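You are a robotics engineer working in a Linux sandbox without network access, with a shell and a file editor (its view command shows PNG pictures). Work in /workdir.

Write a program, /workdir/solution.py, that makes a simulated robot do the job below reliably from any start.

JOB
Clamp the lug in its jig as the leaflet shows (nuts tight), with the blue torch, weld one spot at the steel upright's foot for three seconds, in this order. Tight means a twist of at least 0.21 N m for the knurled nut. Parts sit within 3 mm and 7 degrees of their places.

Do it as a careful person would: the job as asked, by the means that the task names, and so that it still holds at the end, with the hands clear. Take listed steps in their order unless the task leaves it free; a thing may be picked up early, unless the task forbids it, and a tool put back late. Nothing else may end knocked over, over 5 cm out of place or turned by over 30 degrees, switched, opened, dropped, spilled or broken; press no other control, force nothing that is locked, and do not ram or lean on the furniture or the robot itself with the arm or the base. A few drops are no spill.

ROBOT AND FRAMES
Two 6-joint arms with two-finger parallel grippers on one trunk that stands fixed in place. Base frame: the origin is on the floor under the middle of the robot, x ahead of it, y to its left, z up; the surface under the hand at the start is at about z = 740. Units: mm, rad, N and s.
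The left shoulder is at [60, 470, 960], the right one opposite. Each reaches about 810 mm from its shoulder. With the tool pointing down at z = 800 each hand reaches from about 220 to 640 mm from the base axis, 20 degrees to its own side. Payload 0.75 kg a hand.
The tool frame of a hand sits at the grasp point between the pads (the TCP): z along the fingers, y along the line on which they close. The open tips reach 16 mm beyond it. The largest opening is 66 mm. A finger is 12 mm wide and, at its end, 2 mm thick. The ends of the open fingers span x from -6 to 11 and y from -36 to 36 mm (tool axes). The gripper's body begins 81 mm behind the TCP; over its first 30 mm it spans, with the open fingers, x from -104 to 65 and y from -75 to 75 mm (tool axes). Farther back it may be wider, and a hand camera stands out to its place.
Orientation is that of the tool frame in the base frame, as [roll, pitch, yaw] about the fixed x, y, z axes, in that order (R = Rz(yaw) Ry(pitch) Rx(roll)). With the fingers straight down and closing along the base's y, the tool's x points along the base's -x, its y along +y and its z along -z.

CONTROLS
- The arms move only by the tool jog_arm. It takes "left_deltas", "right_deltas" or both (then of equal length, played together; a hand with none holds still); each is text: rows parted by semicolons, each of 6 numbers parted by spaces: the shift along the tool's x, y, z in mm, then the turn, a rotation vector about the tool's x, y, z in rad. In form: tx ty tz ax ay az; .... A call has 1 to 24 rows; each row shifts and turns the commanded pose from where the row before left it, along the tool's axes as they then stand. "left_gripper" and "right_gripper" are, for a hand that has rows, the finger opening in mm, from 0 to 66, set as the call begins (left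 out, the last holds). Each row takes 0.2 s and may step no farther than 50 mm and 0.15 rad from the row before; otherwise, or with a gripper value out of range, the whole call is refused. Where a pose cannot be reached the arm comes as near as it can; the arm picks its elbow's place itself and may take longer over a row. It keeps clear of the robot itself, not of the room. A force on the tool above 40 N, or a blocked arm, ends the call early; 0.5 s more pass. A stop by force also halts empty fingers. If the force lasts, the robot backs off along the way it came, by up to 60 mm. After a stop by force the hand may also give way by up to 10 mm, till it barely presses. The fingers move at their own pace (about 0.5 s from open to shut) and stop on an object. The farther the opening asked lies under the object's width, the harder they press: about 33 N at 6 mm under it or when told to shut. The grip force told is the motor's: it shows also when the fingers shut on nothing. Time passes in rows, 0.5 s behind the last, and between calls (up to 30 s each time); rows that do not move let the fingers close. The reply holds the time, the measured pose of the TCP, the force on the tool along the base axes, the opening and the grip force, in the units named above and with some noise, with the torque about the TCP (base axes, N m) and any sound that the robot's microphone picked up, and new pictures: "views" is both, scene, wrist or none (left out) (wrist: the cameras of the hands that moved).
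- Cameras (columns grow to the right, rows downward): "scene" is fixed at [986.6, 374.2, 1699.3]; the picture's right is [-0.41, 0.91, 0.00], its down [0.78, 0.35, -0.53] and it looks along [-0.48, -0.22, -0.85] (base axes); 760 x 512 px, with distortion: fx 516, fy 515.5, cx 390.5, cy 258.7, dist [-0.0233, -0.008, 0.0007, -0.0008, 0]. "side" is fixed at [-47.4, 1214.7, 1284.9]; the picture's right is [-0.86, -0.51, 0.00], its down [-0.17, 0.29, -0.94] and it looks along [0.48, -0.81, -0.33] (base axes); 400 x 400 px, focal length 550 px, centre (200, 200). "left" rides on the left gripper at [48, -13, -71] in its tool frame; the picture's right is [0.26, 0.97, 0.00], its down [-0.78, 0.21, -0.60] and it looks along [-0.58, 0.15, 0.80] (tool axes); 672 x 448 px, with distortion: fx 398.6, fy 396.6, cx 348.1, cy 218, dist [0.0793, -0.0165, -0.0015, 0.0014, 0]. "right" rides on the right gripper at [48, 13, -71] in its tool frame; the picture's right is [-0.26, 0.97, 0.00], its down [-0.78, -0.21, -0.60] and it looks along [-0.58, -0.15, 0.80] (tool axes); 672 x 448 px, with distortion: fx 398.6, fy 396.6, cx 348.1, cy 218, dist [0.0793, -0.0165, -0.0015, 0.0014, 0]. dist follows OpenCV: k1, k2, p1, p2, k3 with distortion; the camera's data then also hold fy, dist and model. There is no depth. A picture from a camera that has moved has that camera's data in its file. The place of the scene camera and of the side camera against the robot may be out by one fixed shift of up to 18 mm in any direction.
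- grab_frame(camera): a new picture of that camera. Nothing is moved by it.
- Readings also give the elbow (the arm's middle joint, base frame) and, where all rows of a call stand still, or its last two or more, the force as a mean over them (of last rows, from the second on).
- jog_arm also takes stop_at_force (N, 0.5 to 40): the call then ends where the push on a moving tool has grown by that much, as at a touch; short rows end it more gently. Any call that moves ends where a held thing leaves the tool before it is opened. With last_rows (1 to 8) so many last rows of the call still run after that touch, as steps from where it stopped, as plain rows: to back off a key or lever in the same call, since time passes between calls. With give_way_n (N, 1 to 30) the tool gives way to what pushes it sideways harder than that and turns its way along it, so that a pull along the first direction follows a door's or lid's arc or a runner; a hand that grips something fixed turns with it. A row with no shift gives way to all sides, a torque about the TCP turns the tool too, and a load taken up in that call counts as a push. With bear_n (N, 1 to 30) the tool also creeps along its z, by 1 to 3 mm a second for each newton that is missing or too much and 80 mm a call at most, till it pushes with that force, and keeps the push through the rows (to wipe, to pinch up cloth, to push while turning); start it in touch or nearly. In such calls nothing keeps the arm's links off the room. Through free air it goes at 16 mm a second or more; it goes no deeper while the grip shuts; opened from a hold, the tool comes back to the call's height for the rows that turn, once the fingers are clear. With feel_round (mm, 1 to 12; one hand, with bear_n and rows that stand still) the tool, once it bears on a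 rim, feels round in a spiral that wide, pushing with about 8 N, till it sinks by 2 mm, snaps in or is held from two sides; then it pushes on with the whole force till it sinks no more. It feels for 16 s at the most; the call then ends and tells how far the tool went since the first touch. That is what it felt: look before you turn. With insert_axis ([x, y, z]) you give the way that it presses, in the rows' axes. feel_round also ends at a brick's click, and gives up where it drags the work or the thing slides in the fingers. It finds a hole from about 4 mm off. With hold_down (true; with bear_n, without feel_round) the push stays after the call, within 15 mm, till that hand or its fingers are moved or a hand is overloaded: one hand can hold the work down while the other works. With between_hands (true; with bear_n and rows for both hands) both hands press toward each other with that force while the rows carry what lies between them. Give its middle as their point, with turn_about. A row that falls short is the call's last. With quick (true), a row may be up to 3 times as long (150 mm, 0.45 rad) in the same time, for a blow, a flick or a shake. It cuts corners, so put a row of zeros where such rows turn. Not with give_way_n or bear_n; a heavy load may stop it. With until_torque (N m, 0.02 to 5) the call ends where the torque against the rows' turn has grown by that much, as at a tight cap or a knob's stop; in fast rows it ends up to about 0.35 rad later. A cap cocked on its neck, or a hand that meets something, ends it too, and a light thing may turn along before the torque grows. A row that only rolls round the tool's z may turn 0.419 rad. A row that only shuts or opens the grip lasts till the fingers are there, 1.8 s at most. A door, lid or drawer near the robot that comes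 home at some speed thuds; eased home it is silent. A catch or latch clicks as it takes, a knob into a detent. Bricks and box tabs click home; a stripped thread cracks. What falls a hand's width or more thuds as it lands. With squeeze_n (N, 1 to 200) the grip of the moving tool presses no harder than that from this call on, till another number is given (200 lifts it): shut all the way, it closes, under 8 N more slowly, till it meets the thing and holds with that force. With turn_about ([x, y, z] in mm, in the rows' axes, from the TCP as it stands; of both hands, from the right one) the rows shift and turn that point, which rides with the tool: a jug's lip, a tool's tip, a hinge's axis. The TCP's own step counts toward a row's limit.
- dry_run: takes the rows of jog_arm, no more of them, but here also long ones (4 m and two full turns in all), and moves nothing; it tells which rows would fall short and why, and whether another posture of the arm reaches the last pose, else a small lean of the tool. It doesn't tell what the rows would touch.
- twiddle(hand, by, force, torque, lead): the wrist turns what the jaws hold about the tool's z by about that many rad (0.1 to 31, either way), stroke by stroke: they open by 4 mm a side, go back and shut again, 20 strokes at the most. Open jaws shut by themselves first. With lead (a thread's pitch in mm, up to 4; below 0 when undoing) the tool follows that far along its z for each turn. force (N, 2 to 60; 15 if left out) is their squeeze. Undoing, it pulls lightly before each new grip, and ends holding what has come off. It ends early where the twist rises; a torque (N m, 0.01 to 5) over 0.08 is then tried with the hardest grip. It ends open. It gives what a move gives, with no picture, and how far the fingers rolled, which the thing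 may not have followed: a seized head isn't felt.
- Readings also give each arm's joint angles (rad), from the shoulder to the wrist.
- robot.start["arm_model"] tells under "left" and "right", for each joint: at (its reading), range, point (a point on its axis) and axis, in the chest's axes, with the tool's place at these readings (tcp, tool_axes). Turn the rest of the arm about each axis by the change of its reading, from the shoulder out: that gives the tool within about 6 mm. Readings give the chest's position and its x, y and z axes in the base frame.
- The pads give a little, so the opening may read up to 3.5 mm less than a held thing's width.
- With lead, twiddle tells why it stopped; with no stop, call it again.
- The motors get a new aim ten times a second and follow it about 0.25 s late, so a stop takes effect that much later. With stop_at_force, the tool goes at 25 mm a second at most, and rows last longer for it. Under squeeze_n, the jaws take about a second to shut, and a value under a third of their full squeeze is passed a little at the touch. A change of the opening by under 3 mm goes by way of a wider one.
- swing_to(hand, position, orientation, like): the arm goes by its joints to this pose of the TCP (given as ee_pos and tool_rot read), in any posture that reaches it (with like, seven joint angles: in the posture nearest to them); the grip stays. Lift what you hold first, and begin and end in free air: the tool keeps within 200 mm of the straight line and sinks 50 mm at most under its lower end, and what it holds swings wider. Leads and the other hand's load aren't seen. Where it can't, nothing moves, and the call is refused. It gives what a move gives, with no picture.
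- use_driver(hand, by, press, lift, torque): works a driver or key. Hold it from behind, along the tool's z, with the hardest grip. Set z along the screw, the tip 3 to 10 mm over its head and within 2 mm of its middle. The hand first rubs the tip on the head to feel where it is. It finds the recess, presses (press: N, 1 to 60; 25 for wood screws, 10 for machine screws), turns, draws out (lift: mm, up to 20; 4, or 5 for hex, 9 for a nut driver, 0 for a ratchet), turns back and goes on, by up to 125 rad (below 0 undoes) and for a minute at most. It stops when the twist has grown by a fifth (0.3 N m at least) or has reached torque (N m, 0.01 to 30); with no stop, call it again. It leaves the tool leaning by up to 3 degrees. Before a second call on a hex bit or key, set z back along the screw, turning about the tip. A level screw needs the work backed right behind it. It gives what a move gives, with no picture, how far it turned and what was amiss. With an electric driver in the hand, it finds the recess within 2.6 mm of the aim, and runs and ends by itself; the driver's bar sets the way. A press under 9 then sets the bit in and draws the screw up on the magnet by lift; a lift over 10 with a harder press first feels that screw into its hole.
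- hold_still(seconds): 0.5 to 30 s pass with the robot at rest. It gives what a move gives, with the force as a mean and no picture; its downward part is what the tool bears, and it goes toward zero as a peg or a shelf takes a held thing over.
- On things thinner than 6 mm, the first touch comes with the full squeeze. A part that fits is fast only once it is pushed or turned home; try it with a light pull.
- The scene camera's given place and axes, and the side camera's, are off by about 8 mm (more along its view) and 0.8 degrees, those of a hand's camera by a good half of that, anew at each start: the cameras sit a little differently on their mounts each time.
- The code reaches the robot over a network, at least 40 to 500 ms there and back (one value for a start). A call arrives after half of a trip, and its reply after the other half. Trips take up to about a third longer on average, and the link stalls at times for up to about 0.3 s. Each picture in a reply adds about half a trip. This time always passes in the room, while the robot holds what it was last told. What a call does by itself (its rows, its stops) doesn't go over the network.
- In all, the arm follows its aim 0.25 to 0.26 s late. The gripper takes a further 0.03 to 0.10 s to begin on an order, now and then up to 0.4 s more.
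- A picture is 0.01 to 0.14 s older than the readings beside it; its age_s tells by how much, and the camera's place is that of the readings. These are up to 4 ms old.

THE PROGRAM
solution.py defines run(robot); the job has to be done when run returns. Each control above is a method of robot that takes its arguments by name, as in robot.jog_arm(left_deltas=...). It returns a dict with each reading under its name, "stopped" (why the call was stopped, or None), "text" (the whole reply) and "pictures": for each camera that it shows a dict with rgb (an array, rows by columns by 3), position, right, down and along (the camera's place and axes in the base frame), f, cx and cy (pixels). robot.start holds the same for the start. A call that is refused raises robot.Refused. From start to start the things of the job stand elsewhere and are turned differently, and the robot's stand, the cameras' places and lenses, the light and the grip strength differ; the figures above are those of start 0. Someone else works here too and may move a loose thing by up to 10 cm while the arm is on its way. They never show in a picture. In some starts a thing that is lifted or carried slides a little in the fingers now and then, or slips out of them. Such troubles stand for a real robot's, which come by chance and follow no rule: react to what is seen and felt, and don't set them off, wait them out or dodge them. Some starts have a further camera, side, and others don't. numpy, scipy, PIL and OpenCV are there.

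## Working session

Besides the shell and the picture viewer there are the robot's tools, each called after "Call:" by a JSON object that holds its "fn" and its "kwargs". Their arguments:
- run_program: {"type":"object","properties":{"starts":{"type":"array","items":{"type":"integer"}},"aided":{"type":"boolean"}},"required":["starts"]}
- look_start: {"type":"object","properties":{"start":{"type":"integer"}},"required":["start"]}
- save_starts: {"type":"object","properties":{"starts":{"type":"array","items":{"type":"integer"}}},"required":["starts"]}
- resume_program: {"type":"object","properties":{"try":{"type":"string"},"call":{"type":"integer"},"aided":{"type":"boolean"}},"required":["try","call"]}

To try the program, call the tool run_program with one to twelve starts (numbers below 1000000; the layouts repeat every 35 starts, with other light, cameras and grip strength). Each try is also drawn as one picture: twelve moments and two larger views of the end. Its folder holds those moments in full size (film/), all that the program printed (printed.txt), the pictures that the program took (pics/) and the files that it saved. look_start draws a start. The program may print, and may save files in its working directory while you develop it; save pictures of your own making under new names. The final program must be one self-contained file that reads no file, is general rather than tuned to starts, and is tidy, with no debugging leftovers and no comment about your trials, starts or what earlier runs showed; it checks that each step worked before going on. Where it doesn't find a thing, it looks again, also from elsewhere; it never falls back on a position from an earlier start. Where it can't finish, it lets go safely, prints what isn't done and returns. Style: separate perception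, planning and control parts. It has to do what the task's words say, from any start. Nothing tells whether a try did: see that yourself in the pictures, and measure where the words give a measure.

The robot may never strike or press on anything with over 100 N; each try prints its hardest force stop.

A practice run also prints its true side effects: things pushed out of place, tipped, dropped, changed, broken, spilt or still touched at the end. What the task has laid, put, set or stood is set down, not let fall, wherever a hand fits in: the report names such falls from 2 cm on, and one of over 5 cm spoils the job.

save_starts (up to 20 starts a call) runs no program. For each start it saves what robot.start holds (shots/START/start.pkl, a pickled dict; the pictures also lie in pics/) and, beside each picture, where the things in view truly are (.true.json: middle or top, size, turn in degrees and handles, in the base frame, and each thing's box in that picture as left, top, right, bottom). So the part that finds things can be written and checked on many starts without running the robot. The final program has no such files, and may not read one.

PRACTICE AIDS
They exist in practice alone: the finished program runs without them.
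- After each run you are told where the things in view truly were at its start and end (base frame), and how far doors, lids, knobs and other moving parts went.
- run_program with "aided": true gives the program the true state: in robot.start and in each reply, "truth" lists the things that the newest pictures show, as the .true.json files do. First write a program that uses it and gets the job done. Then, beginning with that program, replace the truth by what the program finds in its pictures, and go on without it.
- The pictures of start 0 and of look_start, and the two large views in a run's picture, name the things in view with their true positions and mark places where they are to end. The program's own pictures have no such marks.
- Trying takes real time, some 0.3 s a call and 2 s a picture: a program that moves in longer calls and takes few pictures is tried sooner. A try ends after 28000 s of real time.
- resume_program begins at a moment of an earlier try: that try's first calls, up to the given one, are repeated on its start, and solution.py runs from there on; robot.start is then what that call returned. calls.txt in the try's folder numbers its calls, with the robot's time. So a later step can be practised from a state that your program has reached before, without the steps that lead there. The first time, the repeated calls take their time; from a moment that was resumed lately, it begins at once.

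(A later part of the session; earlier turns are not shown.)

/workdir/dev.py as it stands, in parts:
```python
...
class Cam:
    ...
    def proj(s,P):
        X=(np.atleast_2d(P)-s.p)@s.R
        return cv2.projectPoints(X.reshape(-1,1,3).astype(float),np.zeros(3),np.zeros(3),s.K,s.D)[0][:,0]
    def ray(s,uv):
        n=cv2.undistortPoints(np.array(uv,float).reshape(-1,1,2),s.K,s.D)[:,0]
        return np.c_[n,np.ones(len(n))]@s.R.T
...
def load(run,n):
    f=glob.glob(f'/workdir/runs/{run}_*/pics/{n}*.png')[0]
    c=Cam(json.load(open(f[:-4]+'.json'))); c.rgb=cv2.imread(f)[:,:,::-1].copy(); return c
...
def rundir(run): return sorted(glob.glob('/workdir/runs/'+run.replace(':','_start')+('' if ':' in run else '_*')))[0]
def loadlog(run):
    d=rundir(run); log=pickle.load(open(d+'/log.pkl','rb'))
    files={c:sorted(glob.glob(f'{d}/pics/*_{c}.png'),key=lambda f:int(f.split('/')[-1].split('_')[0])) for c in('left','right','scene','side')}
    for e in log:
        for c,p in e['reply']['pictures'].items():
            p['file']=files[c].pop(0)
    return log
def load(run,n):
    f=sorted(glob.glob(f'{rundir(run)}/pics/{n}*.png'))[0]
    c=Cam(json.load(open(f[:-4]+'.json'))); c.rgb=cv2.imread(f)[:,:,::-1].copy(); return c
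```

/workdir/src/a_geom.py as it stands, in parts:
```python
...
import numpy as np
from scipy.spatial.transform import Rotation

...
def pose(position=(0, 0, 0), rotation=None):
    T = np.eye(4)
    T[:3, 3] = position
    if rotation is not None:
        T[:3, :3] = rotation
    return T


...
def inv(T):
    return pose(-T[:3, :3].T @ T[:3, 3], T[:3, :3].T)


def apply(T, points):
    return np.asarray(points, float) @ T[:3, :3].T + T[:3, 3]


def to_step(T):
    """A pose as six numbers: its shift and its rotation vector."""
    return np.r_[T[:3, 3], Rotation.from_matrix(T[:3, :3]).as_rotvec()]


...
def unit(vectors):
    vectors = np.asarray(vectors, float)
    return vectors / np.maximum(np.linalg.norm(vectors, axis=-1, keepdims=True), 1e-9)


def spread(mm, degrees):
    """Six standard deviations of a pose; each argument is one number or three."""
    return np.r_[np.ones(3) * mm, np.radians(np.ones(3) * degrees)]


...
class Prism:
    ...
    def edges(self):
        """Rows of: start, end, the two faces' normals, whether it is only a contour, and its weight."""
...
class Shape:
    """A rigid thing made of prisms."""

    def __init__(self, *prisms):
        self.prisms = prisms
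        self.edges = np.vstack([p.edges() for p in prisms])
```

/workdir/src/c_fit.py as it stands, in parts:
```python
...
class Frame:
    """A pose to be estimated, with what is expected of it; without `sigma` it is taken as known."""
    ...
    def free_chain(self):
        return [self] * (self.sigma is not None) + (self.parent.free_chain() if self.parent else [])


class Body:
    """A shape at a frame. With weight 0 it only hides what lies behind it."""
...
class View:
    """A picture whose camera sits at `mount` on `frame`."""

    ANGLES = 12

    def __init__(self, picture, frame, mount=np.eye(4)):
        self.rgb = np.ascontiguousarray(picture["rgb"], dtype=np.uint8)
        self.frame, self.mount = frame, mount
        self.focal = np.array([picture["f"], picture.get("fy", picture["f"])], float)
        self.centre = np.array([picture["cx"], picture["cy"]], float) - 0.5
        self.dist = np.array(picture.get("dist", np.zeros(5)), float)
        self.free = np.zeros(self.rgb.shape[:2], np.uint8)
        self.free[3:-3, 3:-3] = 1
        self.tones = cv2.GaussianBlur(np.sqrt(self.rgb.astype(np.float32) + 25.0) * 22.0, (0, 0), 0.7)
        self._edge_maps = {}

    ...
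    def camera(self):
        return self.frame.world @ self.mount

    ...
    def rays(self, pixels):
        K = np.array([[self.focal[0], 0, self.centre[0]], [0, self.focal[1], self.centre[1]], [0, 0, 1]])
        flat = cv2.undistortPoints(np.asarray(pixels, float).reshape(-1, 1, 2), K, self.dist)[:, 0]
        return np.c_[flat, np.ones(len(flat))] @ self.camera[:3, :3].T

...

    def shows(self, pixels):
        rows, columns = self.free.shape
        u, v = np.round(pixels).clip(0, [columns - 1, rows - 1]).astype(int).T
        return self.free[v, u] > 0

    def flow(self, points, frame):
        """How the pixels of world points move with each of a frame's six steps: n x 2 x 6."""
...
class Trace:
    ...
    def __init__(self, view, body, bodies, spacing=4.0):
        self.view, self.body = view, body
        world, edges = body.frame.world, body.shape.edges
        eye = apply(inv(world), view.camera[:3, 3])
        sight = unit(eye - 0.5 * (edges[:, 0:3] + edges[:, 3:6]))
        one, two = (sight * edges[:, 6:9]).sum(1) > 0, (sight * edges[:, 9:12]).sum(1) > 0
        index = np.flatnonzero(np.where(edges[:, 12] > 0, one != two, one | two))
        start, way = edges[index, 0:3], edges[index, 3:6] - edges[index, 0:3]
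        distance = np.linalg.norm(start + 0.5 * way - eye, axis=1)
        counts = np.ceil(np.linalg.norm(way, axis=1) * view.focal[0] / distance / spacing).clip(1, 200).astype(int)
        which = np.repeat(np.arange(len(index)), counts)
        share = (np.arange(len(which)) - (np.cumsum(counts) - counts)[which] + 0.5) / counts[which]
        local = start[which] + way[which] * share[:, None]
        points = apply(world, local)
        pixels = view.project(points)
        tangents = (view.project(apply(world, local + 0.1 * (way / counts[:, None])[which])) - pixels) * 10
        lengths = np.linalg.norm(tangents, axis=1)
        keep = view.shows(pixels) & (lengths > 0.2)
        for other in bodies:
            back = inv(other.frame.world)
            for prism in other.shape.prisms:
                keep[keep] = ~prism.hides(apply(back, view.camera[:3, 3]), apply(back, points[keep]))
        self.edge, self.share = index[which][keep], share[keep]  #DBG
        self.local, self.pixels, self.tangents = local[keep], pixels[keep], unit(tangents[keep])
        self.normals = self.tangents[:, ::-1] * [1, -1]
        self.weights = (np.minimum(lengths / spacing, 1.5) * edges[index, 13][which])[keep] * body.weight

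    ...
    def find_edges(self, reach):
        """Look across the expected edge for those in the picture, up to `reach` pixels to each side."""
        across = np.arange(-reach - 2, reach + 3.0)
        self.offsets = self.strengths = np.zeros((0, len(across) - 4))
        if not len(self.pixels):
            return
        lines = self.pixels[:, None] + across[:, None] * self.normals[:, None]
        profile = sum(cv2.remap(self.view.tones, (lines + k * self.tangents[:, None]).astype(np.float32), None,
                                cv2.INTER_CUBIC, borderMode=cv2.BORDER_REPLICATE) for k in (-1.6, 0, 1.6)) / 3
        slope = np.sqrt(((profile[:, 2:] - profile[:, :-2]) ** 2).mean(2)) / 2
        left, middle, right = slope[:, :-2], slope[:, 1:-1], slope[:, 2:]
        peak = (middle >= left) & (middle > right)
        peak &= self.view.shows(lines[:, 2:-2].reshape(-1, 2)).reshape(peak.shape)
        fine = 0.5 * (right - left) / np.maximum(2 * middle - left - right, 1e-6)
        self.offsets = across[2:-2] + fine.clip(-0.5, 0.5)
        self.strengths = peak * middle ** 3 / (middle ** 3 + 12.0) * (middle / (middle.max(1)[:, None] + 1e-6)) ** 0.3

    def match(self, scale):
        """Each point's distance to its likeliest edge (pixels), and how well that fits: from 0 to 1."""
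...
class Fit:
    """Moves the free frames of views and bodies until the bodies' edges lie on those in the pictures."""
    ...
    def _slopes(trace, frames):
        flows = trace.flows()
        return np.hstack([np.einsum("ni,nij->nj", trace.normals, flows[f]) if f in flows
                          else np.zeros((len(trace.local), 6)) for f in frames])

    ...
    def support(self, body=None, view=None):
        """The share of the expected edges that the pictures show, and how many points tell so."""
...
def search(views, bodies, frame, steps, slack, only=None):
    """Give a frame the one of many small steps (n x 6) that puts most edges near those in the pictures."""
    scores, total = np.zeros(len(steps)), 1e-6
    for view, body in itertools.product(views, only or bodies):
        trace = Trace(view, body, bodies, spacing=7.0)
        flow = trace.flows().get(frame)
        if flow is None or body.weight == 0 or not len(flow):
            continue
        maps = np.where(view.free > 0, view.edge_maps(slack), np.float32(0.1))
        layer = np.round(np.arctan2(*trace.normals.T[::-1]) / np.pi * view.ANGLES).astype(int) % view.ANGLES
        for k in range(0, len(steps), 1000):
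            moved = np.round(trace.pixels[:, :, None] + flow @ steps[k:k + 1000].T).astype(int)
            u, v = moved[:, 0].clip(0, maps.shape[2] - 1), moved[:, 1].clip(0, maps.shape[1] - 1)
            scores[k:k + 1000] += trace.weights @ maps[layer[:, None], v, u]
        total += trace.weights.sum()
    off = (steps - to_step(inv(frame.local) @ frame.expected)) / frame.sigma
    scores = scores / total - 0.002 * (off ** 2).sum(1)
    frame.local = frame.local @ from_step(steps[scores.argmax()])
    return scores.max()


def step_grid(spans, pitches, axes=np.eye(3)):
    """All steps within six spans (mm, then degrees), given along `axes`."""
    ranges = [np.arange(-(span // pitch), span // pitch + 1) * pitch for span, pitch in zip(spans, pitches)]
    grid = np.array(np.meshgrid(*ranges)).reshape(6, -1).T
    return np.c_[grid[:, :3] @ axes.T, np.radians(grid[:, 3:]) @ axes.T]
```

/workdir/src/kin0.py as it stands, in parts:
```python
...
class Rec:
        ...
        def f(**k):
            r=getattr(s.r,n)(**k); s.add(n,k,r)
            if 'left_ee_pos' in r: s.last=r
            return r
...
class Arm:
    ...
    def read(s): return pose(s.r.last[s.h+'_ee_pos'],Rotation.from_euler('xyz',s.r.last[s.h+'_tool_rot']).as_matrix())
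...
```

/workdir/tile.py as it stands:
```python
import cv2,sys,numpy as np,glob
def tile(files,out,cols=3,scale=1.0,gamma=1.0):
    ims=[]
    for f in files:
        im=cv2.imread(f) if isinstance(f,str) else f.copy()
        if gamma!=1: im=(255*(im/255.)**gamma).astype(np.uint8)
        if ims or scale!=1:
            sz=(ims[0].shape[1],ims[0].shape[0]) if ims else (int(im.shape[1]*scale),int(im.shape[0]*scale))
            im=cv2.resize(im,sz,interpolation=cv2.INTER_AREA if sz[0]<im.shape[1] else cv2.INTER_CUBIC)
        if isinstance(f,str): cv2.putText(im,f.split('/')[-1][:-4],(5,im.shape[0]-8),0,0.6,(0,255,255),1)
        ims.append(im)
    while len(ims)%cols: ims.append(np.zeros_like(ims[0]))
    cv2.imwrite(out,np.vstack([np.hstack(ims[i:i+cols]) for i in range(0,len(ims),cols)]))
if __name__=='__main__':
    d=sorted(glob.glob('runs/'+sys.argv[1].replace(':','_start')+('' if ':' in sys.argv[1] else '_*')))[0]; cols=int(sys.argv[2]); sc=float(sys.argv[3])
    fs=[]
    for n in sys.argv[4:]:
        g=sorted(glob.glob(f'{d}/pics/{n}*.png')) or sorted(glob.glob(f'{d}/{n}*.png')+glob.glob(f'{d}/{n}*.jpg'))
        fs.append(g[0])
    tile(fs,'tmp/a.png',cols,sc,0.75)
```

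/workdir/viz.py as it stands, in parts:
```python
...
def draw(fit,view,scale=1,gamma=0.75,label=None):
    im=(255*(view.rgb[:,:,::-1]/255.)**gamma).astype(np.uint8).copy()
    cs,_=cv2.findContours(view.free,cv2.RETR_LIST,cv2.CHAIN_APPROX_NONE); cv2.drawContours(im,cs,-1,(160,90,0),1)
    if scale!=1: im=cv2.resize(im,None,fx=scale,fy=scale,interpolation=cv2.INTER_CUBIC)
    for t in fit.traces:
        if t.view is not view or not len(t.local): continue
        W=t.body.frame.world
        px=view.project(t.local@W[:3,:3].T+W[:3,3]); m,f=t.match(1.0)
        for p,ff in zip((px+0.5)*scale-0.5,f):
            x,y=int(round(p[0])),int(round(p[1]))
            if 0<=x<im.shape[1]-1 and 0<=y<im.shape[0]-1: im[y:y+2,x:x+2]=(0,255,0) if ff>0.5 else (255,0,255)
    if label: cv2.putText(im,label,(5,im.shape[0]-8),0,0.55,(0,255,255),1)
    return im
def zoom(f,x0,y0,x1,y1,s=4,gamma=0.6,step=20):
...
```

View /workdir/tmp/a.png

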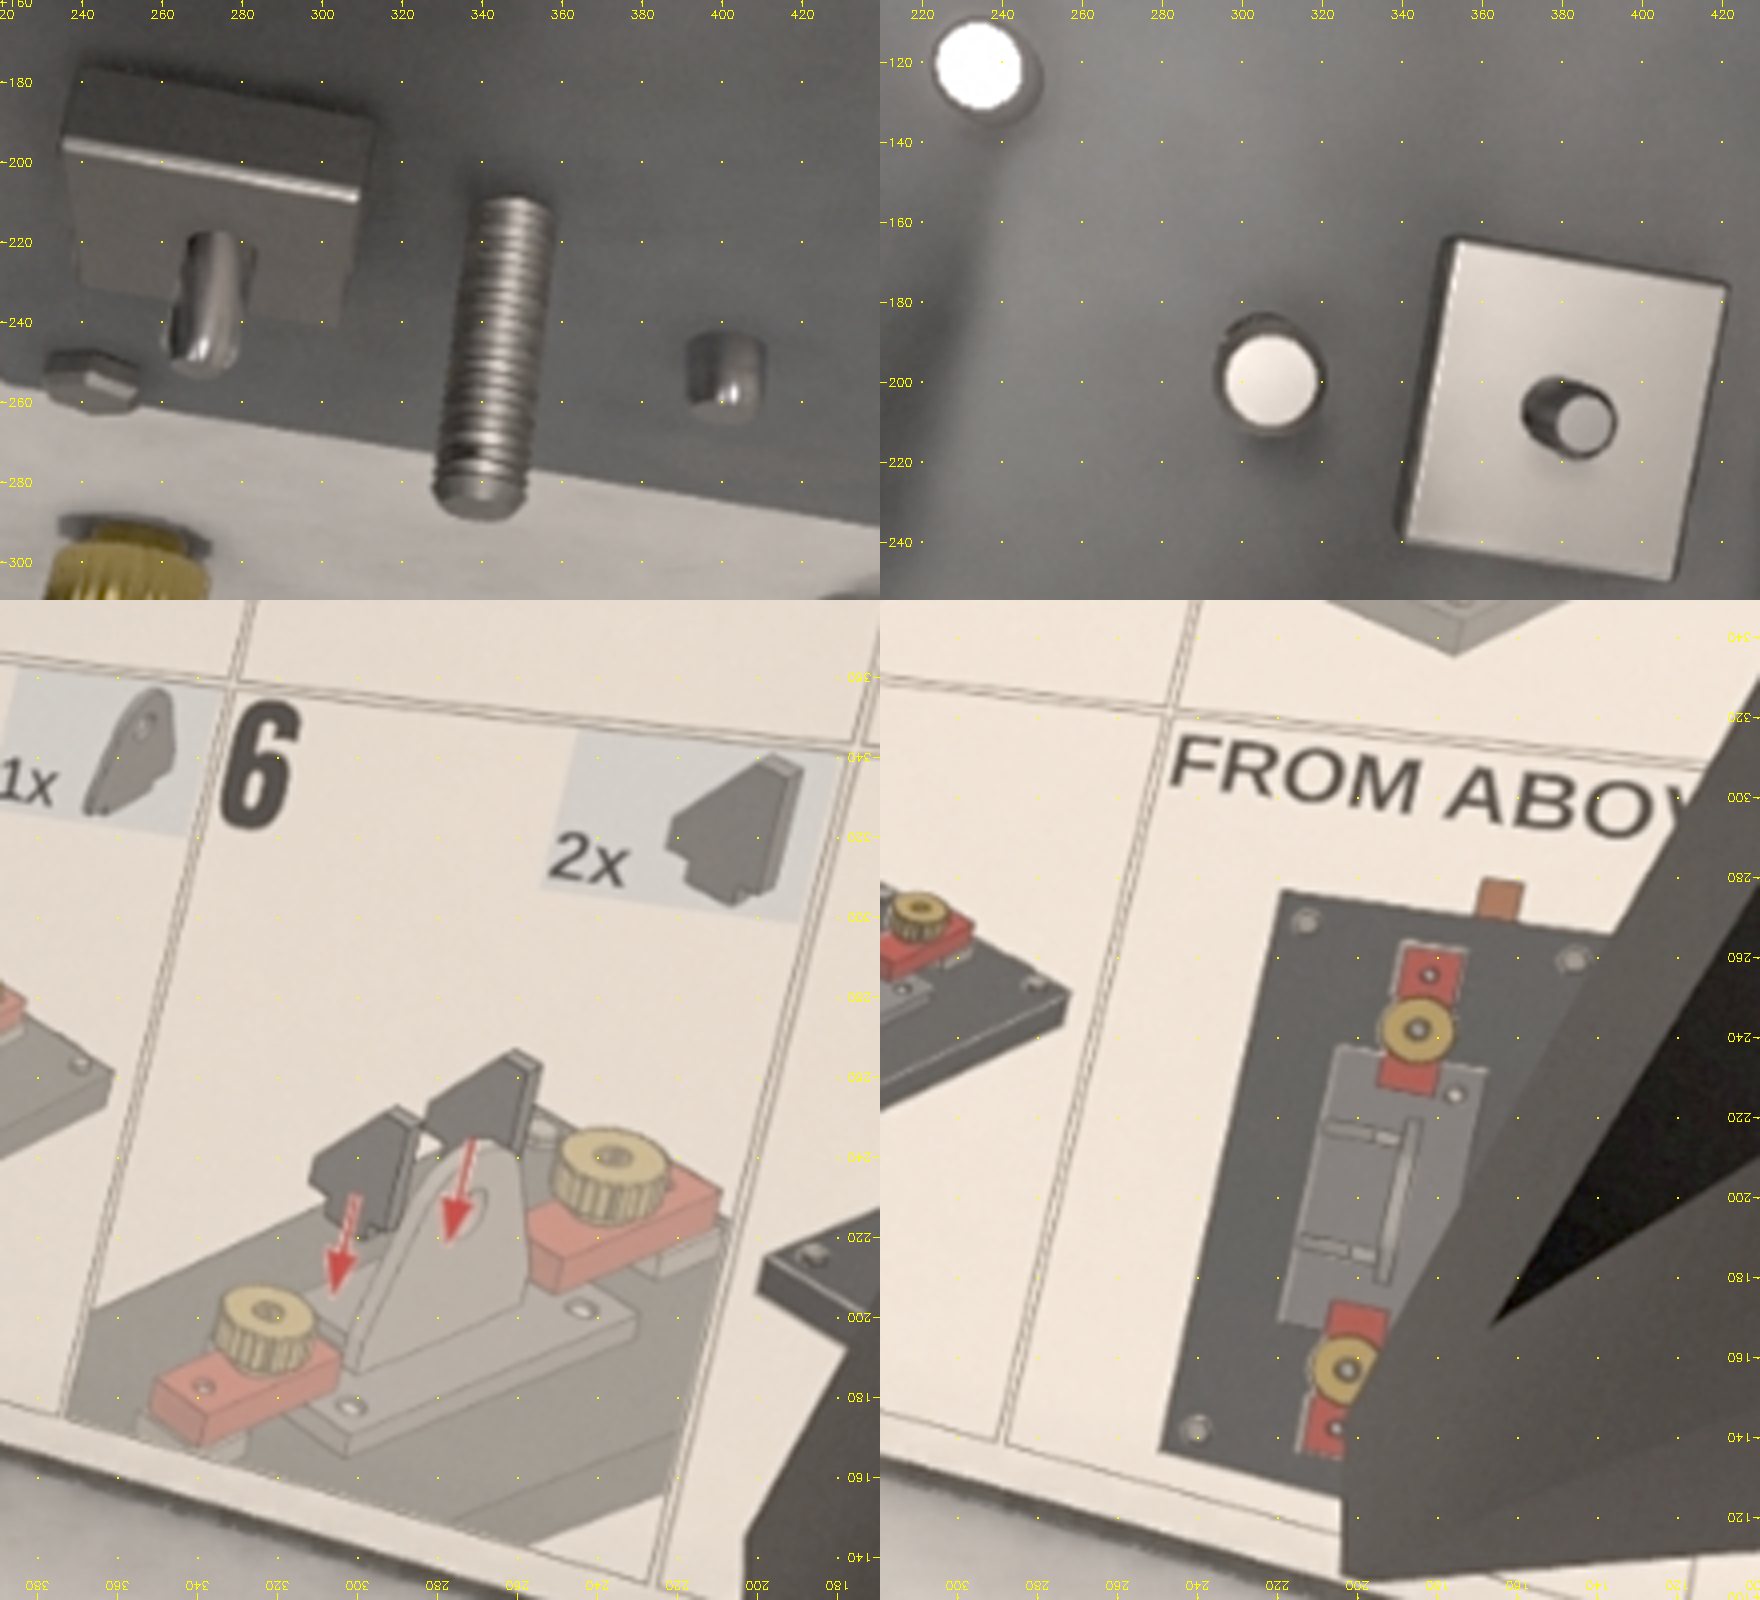

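```bash
cd /workdir; python3 - <<'E'
from dev import *
from viz import *
d=rundir('005:17')+'/pics/'
z=lambda n:zoom(d+n+'_left.png',0,60,672,448,s=1.4,gamma=0.45,step=50)
cv2.imwrite('tmp/a.png',np.vstack([np.hstack([z('025'),z('019')]),np.hstack([z('020'),z('021')])]))
for e in loadlog('005:17')[:30]:
    for c,p in e['reply']['pictures'].items():
        if c=='left': print(p['file'][-12:],e['reply'].get('left_finger_gap'),end='; ')
ims=[]
for s in range(0,12):
    a=cv2.imread(f'shots/{s}/pics/000_left.png');b=cv2.imread(f'shots/{s}/pics/000_right.png')
    ims.append(np.vstack([a[60:180,150:270],a[130:250,430:550],b[130:250,150:270],b[60:180,430:550]]))
cv2.imwrite('tmp/b.png',(255*(np.hstack(ims)/255.)**.6).astype(np.uint8))
E
```

```text
000_left.png 66.0; 017_left.png 66.0; 019_left.png 45.0; 020_left.png 25.0; 021_left.png 8.0; 023_left.png 0.0; 025_left.png 66.0; 026_left.png 66.0; 028_left.png 66.0; 029_left.png 66.0; 031_left.png 66.0; 033_left.png 66.0; 035_left.png 66.0; 036_left.png 66.0; 037_left.png 66.0; 
```

View /workdir/tmp/a.png

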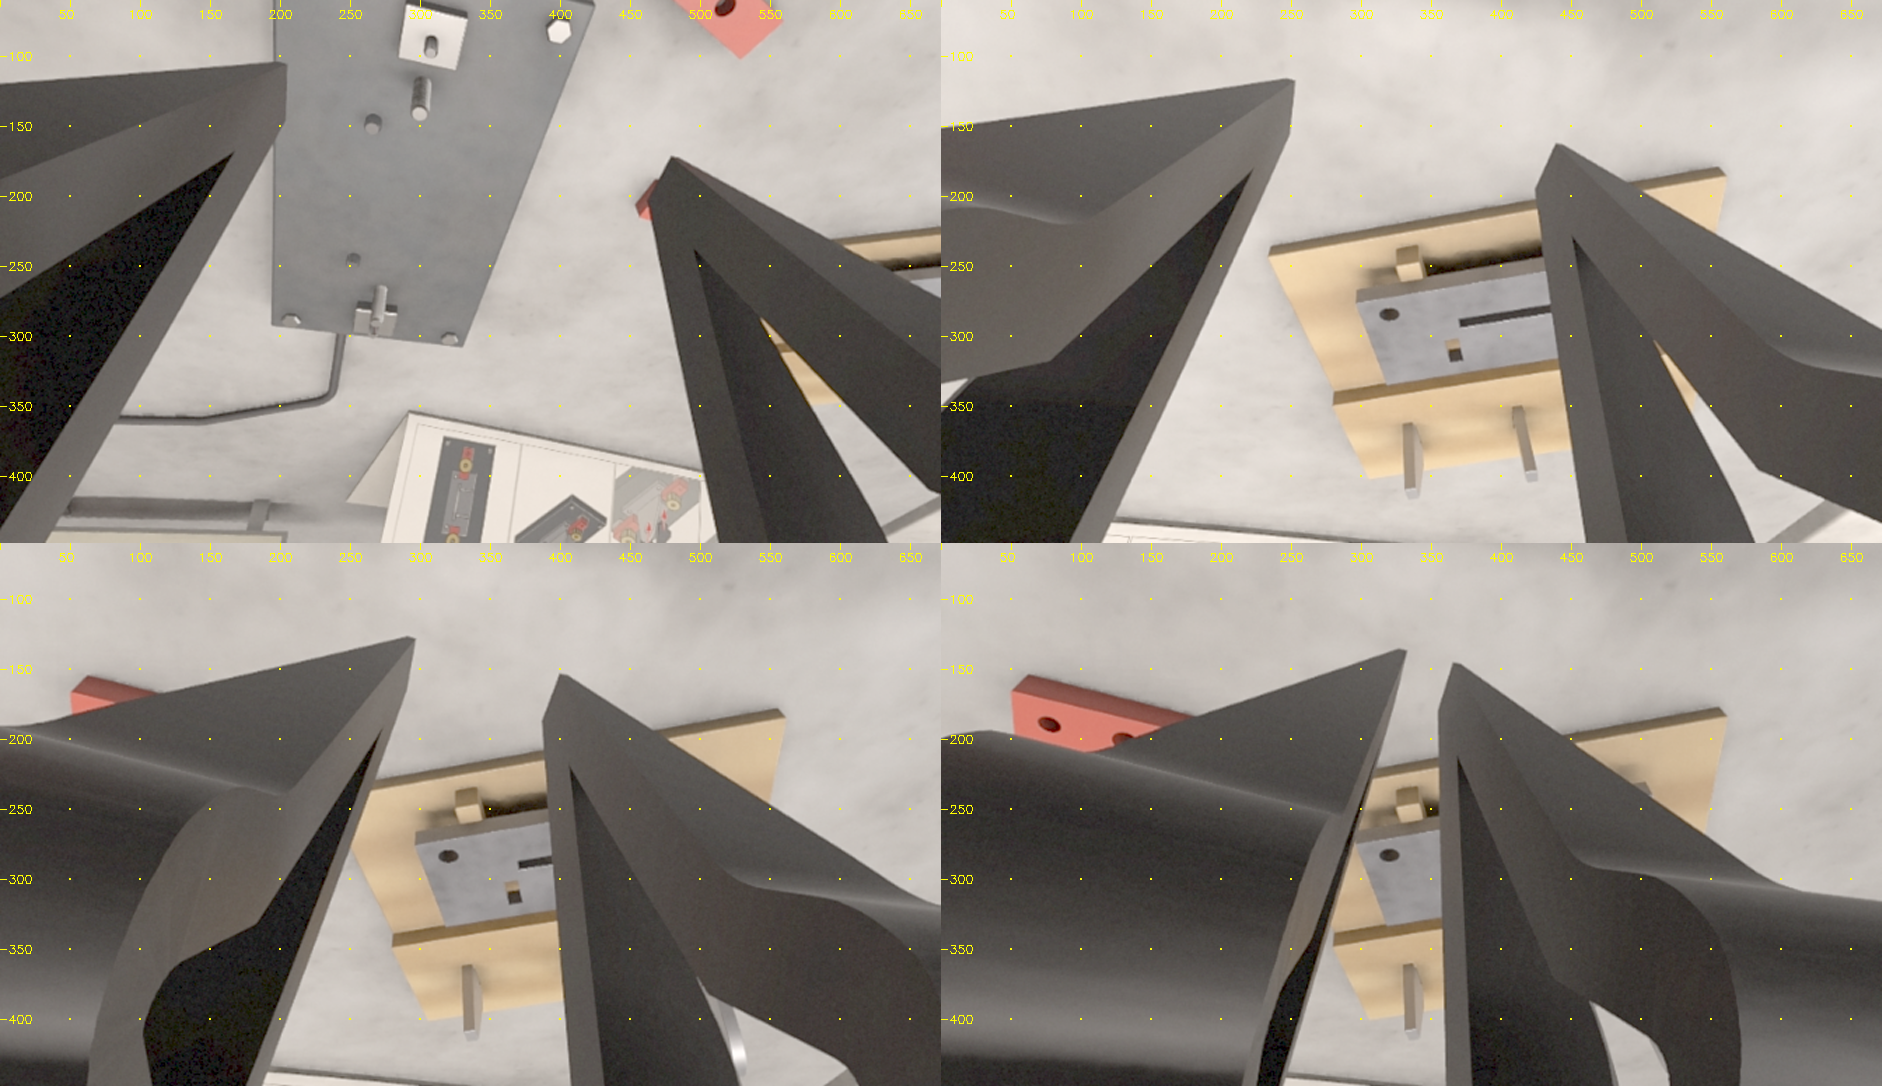

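View /workdir/tmp/b.png

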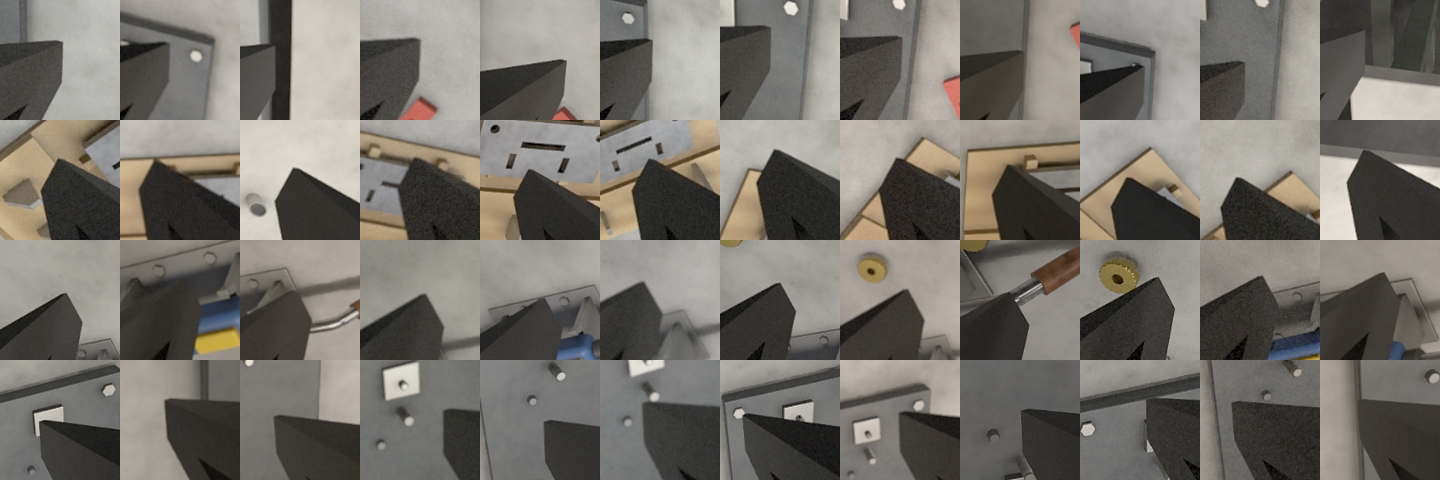

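```bash
cd /workdir; python3 - <<'E'
from dev import *
from a_geom import *
from scipy.optimize import least_squares
obs=[(66,-1,dict(A=(205,105),B=(203.6,147),W=(168,168.6))),(66,1,dict(A=(479,171.4),B=(464,202),W=(495.7,238))),
(45,-1,dict(A=(252.9,117),B=(249,153),W=(222,181.4),C=(107,217),V=(78,318))),(45,1,dict(A=(438.6,162),B=(425,195),W=(451.4,228.6),C=(600,311),V=(584,394))),
(25,-1,dict(A=(296.4,128),W=(272,193.6),C=(205.7,238.6),V=(184,330.7),O=(20,190.7))),(25,1,dict(A=(400,153.6),B=(388,186.4),W=(406.4,218),C=(525,298),V=(505.7,381.4),O=(643,306))),
(8,-1,dict(A=(332,136.4),C=(285,251),O=(107,209))),(8,1,dict(A=(365.7,145),B=(355.7,180),W=(369,212),C=(456,285),O=(587,297),V=(440.7,372)))]
c=load('005:17','025'); 
al=unit([-0.577,0.153,0.802]); ri=unit(np.cross(al,[0,0,1.])); R0=np.c_[ri,np.cross(al,ri),al]; p0=np.array([48,-12.8,-70.5]); print(R0)
N='ABWCVO'
def res(x):
    c.R=R0@Ro.from_rotvec(x[3:6]).as_matrix(); c.p=p0+x[:3]; P=dict(zip(N,x[6:].reshape(-1,3))); out=list(x[:6]/[2,2,2,.01,.01,.01])
    for g,s,o in obs:
        for n,uv in o.items(): out+=list(c.proj((P[n]+[0,g/2,0])*[1,s,1])[0]-uv)
    return out
r=least_squares(res,np.r_[np.zeros(6),[9,0,16,-3,0,16,3,0,0,25,0,-45,20,0,-45,25,20,-45]]); print(r.x.reshape(-1,3),np.std(r.fun)); res(r.x)
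def ony(uv,y):
    d=c.ray(uv); return c.p+d*((y-c.p[1])/d[:,1])[:,None]
for dy in(0,0.5,1):
  print(dy,'D',ony([[35,447]],-33-dy),ony([[514,447]],33+dy),ony([[115,447]],-22.5-dy),ony([[461,447]],22.5+dy),'W2',ony([[0,420]],-33-dy),ony([[556,447]],33+dy))
print('bulge',ony([[170,233],[140,260],[100,320],[75,390],[63,447]],-13.5))
E
```

```text
[[ 0.26 -0.78 -0.58]
 [ 0.97  0.21  0.15]
 [-0.   -0.6   0.8 ]]
[[  0.     1.89  -0.  ]
 [ -0.    -0.     0.01]
 [  7.48   0.19  16.59]
 [ -1.68  -0.04  15.34]
 [  0.88   2.11  -1.4 ]
 [ 17.63   6.22 -37.11]
 [  8.73   6.66 -42.83]
 [ 15.52  26.63 -32.65]] 1.0129636551075154
0 D [[ -8.62 -33.   -47.93]] [[-13.62  33.   -39.02]] [[  1.22 -22.5  -51.35]] [[-11.9   22.5  -41.09]] W2 [[  1.94 -33.   -50.07]] [[ -4.15  33.   -42.96]]
0.5 D [[ -9.9  -33.5  -47.42]] [[-14.32  33.5  -38.66]] [[ -0.8  -23.   -50.53]] [[-12.79  23.   -40.65]] W2 [[  0.9  -33.5  -49.61]] [[ -4.75  33.5  -42.64]]
1 D [[-11.18 -34.   -46.91]] [[-15.02  34.   -38.3 ]] [[ -2.82 -23.5  -49.7 ]] [[-13.69  23.5  -40.21]] W2 [[ -0.14 -34.   -49.15]] [[ -5.34  34.   -42.33]]
bulge [[ 41.11 -13.5  -63.  ]
 [ 41.75 -13.5  -64.61]
 [ 41.82 -13.5  -66.13]
 [ 41.2  -13.5  -66.97]
 [ 40.43 -13.5  -67.45]]
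```

```bash
cd /workdir; python3 - <<'E'
import re
s=open('src/a_geom.py').read()
s=s.replace('''    """A rigid thing made of prisms."""

    def __init__(self, *prisms):
        self.prisms = prisms
        self.edges = np.vstack([p.edges() for p in prisms])
''','''    """A rigid thing made of prisms, and of lines that show from every side."""

    def __init__(self, *prisms, lines=()):
        self.prisms = prisms
        self.edges = np.vstack([p.edges() for p in prisms] + [np.r_[a, b, 0, 0, 1, 0, 0, -1, 0, 1] for a, b in lines])
''').replace("from scipy.spatial.transform","from scipy.spatial import ConvexHull\nfrom scipy.spatial.transform")
open('src/a_geom.py','w').write(s)
s=open('src/c_fit.py').read()
s=s.replace('''        self.free = np.zeros(self.rgb.shape[:2], np.uint8)
        self.free[3:-3, 3:-3] = 1
''','''        self.sight = np.zeros(self.rgb.shape[:2], np.float32)
        self.sight[3:-3, 3:-3] = self.FAR
''').replace("    ANGLES = 12\n","    ANGLES = 12\n    FAR = 1e4\n")
s=s.replace('''    def shows(self, pixels):
        rows, columns = self.free.shape
        u, v = np.round(pixels).clip(0, [columns - 1, rows - 1]).astype(int).T
        return self.free[v, u] > 0
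''','''    def depths(self, points):
        return (points - self.camera[:3, 3]) @ self.camera[:3, 2]

    def shows(self, pixels, depths=FAR - 1):
        """Whether the sight through these pixels is free as far as these depths."""
        rows, columns = self.sight.shape
        cells = np.round(pixels).clip(0, [columns - 1, rows - 1]).astype(int)
        return (self.sight[cells[..., 1], cells[..., 0]] > depths) & (depths > 10)
''')
s=s.replace("keep = view.shows(pixels) & (lengths > 0.2)","depths = view.depths(points)\n        keep = view.shows(pixels, depths) & (lengths > 0.2)")
s=s.replace("        self.normals = self.tangents[:, ::-1] * [1, -1]","        self.normals, self.depths = self.tangents[:, ::-1] * [1, -1], depths[keep]")
s=s.replace("self.view.shows(lines[:, 2:-2].reshape(-1, 2)).reshape(peak.shape)","self.view.shows(lines[:, 2:-2], self.depths[:, None])")
s=s.replace("np.where(view.free > 0,","np.where(view.sight > np.median(trace.depths),")
open('src/c_fit.py','w').write(s)
s=open('viz.py').read().replace("findContours(view.free","findContours((view.sight>5000).astype(np.uint8)")
open('viz.py','w').write(s)
E
cat > ba.py <<'E'
from dev import *
from viz import *
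from tile import tile
for _f in sorted(glob.glob('/workdir/src/[a-d]_*.py')): exec(compile(open(_f).read(),_f,'exec'))
def pic(p):
    p=dict(p); p['rgb']=cv2.imread(p['file'])[:,:,::-1]; return p
def campose(p):
    u,_,v=np.linalg.svd(np.array([p['right'],p['down'],p['along']],float).T); return pose(p['position'],u@v)
def adjust(make,P,free,scenes,rounds=(6,4,3,3,2),prior=3.0):
    """scenes: list of (views, bodies); bodies have .key; make(P)->dict of shapes"""
    P0=dict(P)
    for reach in rounds:
        S=make(P); dS=[make({**P,k:P[k]+1e-3}) for k in free]
        n=len(free); A=np.eye(n)/prior**2; b=np.array([P0[k]-P[k] for k in free])/prior**2; fits=[]
        for views,bodies in scenes:
            for bd in bodies:
                if hasattr(bd,'key'): bd.shape=S[bd.key]
            F=Fit(views,bodies,(reach,max(2,reach-1))); fits.append(F)
            frames=list(dict.fromkeys(f for t in [*views,*bodies] for f in t.frame.free_chain()))
            firm=np.concatenate([f.sigma**-2. for f in frames]); H=np.diag(np.r_[np.zeros(n),firm]); g=np.r_[np.zeros(n),firm*np.concatenate([to_step(inv(f.local)@f.expected) for f in frames])]
            for t in F.traces:
                if not len(t.local): continue
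                Jf=Fit._slopes(t,frames); Jp=np.zeros((len(t.local),n))
                if hasattr(t.body,'key'):
                    fl=np.einsum('ni,nij->nj',t.normals,t.view.flow(apply(t.body.frame.world,t.local),t.body.frame)[:,:,:3])
                    for i in range(n):
                        de=(dS[i][t.body.key].edges-S[t.body.key].edges)[t.edge]*1e3
                        Jp[:,i]=(fl*(de[:,:3]*(1-t.share[:,None])+de[:,3:6]*t.share[:,None])).sum(1)
                sc=max(0.6,0.25*reach); m,f=t.match(sc); w=t.weights*f/(2.5*sc)**2; J=np.hstack([Jp,Jf])
                H+=J.T@(J*w[:,None]); g+=J.T@(w*m)
            K=H[:n,n:]@np.linalg.inv(H[n:,n:]); A+=H[:n,:n]-K@H[n:,:n]; b+=g[:n]-K@g[n:]
        C=np.linalg.inv(A)
        for k,d in zip(free,C@b): P[k]+=d
    print(', '.join(f'{k}={P[k]:.2f}({s:.2f})' for k,s in zip(free,np.sqrt(np.diag(C)))))
    return fits
E
cat > tmp/f.py <<'E'
from ba import *
def mount(hand):
    s=1 if hand=='left' else -1
    al=unit([-0.577,0.153*s,0.802]); ri=unit(np.cross(al,[0,0,1.])); return pose([48,-12.8*s,-70.5],np.c_[ri,np.cross(al,ri),al])
pts=dict(A=(7.5,0,16.6),B=(-1.7,0,15.3),W=(.9,2.1,-1.4),C=(17.6,6.2,-37),V=(8.7,6.7,-42.8),O=(15.5,26.6,-32.6),D=(-21,6.6,-40),X=(-12,6.6,-40),T=(7.5,2,16.6))
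P={n+a:float(v) for n,p in pts.items() for a,v in zip('xyz',p)}
def make(P):
    out={}
    for g in(66,45,25,8):
        p=lambda n,s:np.array([P[n+'x'],s*(P[n+'y']+g/2),P[n+'z']])
        out[g]=Shape(lines=[(p(e[0],s),p(e[1],s)) for s in(-1,1) for e in('AB','BD','AT','TO','WV','WX','AC') if (g>40 or s>0 or e in('AT','TO') or (g==8 and e=='AC'))])
    return out
scenes=[]
for run in('005:17','005:25'):
    m=Frame(mount('left'),spread(4,0.5)); vs=[]
    for e in loadlog(run)[1:26]:
        p=e['reply']['pictures'].get('left'); g=round(e['reply'].get('left_finger_gap',0))
        if p and g>0:
            v=View(pic(p),m); b=Body(make(P)[g],Frame(np.eye(4))); b.key=g; b.only=v; vs.append((v,b))
    search([vs[0][0]],[vs[0][1]],m,step_grid([8,8,8,0,0,0],[.7,.7,1.5,1,1,1]),3)
    scenes.append(([v for v,b in vs],[b for v,b in vs]))
T0=Trace
class Trace2(T0):
    def __init__(s,v,b,*a,**k):
        T0.__init__(s,v,b,*a,**k)
        if getattr(b,'only',v) is not v: s.weights=s.weights*0
import ba; ba.Trace=Trace2
for s in range(35):
    d=pickle.load(open(f'shots/{s}/start.pkl','rb'))
    for h in('left','right'):
        m=Frame(mount(h),spread([2,2,4],0.4)); v=View(d['pictures'][h],m); b=Body(make(P)[66],Frame(np.eye(4))); b.key=66
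        m.sigma=m.sigma*3; search([v],[b],m,step_grid([8,8,12,0,0,0],[.7,.7,1.5,1,1,1]),3); m.sigma=m.sigma/3; v._edge_maps={}; scenes.append(([v],[b]))
fits=adjust(make,P,[k for k in P if k not in('Cz','Vz','Oz','Dz','Xz')],scenes,rounds=(12,10,8,6,4,3,3,3,3,3))
M=np.array([to_step(inv(s[0][0].frame.expected)@s[0][0].frame.local) for s in scenes])*[1,1,1,57,57,57]
print(M.mean(0),M.std(0),abs(M).max(0),scenes[5][0][0].frame.doubt*[1,1,1,57,57,57]); print(M[:2],M[2+34],M[2+50]); print(np.array([f.support()[0] for f in fits]))
tile([draw(fits[0],v) for v in fits[0].views[1:4]]+[draw(f,f.views[0]) for f in sorted(fits,key=lambda f:f.support()[0])[:3]],'tmp/a.png',3,0.9)
v=scenes[0][0][2]; 
def ony(v,uv,y):
    d=v.rays(uv); e=v.camera[:3,3]; return e+d*((y-e[1])/d[:,1])[:,None]
print(ony(v,[[170,233],[140,260],[100,320],[75,390],[63,447]],-12.5-8.3)); print(ony(scenes[0][0][3],[[500,293],[540,318],[565,370],[571,430]],4+8.3))
E
time PYTHONPATH=. python3 tmp/f.py
```

```text
Traceback (most recent call last):
  File "/workdir/tmp/f.py", line 1, in <module>
    from ba import *
  File "/workdir/ba.py", line 1, in <module>
    from dev import *
  File "/workdir/dev.py", line 1, in <module>
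    import json,pickle,glob,cv2,numpy as np
ModuleNotFoundError: No module named 'cv2'

real	0m0.057s
user	0m0.039s
sys	0m0.015s
```

View /workdir/tmp/a.png

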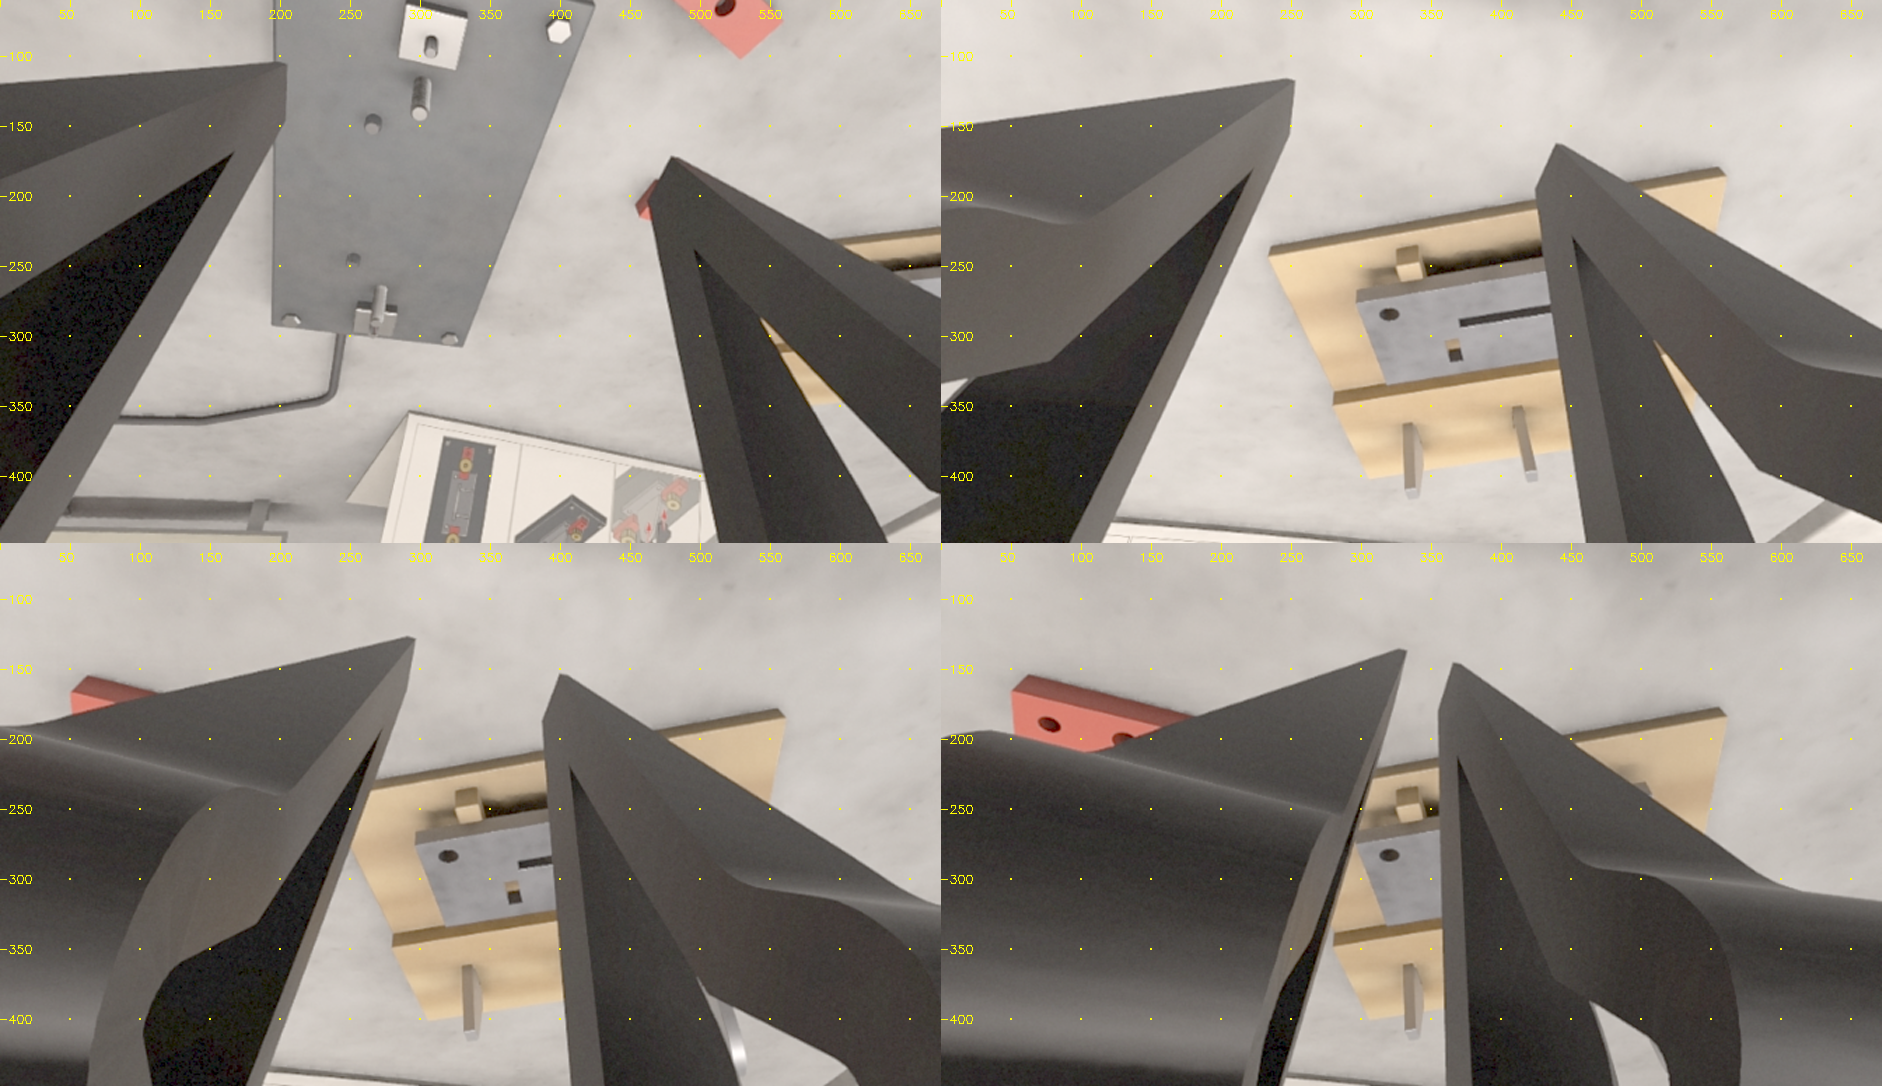

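```bash
cd /workdir; time python3 - < tmp/f.py
```

```text
Ax=7.78(0.32), Ay=0.12(0.05), Az=17.59(0.37), Bx=-1.93(0.32), By=-0.14(0.05), Bz=17.04(0.35), Wx=1.51(0.31), Wy=1.87(0.04), Wz=-0.08(0.34), Cx=18.02(0.28), Cy=6.40(0.06), Vx=9.74(0.28), Vy=6.40(0.06), Ox=17.90(0.28), Oy=23.64(0.17), Dx=-22.38(0.37), Dy=5.53(0.05), Xx=-12.60(0.36), Xy=5.72(0.05), Tx=7.59(0.33), Ty=1.76(0.12), Tz=17.95(0.47)
[ 0.56 -0.09  0.86  0.02 -0.02  0.03] [2.65 2.44 5.07 0.25 0.26 0.3 ] [ 5.87  5.41 10.19  0.72  1.07  0.93] [0.15 0.11 0.09 0.07 0.09 0.04]
[[ 2.19 -0.55  1.28 -0.03 -0.33  0.23]
 [ 5.38  1.27  3.54 -0.38  0.07 -0.37]] [ 2.1  -0.52  1.37 -0.01 -0.28  0.23] [ 5.35  1.29  3.52 -0.38  0.09 -0.37]
[0.85 0.84 0.89 0.93 0.83 0.8  0.85 0.86 0.85 0.83 0.9  0.85 0.84 0.84 0.87 0.95 0.84 0.91 0.87 0.88 0.81 0.92 0.83 0.86 0.82 0.83 0.85 0.92 0.85 0.89 0.86 0.95 0.93
 0.83 0.95 0.9  0.91 0.82 0.86 0.87 0.89 0.93 0.87 0.84 0.82 0.82 0.93 0.81 0.93 0.86 0.89 0.87 0.9  0.86 0.91 0.9  0.89 0.91 0.92 0.93 0.9  0.91 0.89 0.94 0.89 0.8
 0.85 0.83 0.88 0.88 0.89 0.87]
[[ 21.13 -20.8  -39.82]
 [ 23.61 -20.8  -46.1 ]
 [ 23.85 -20.8  -52.01]
 [ 21.38 -20.8  -55.33]
 [ 18.31 -20.8  -57.22]]
[[ 22.    12.3  -40.42]
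 [ 25.38  12.3  -46.26]
 [ 25.28  12.3  -51.08]
 [ 23.22  12.3  -54.51]]
real	0m46.711s
user	0m43.565s
sys	0m1.581s
```

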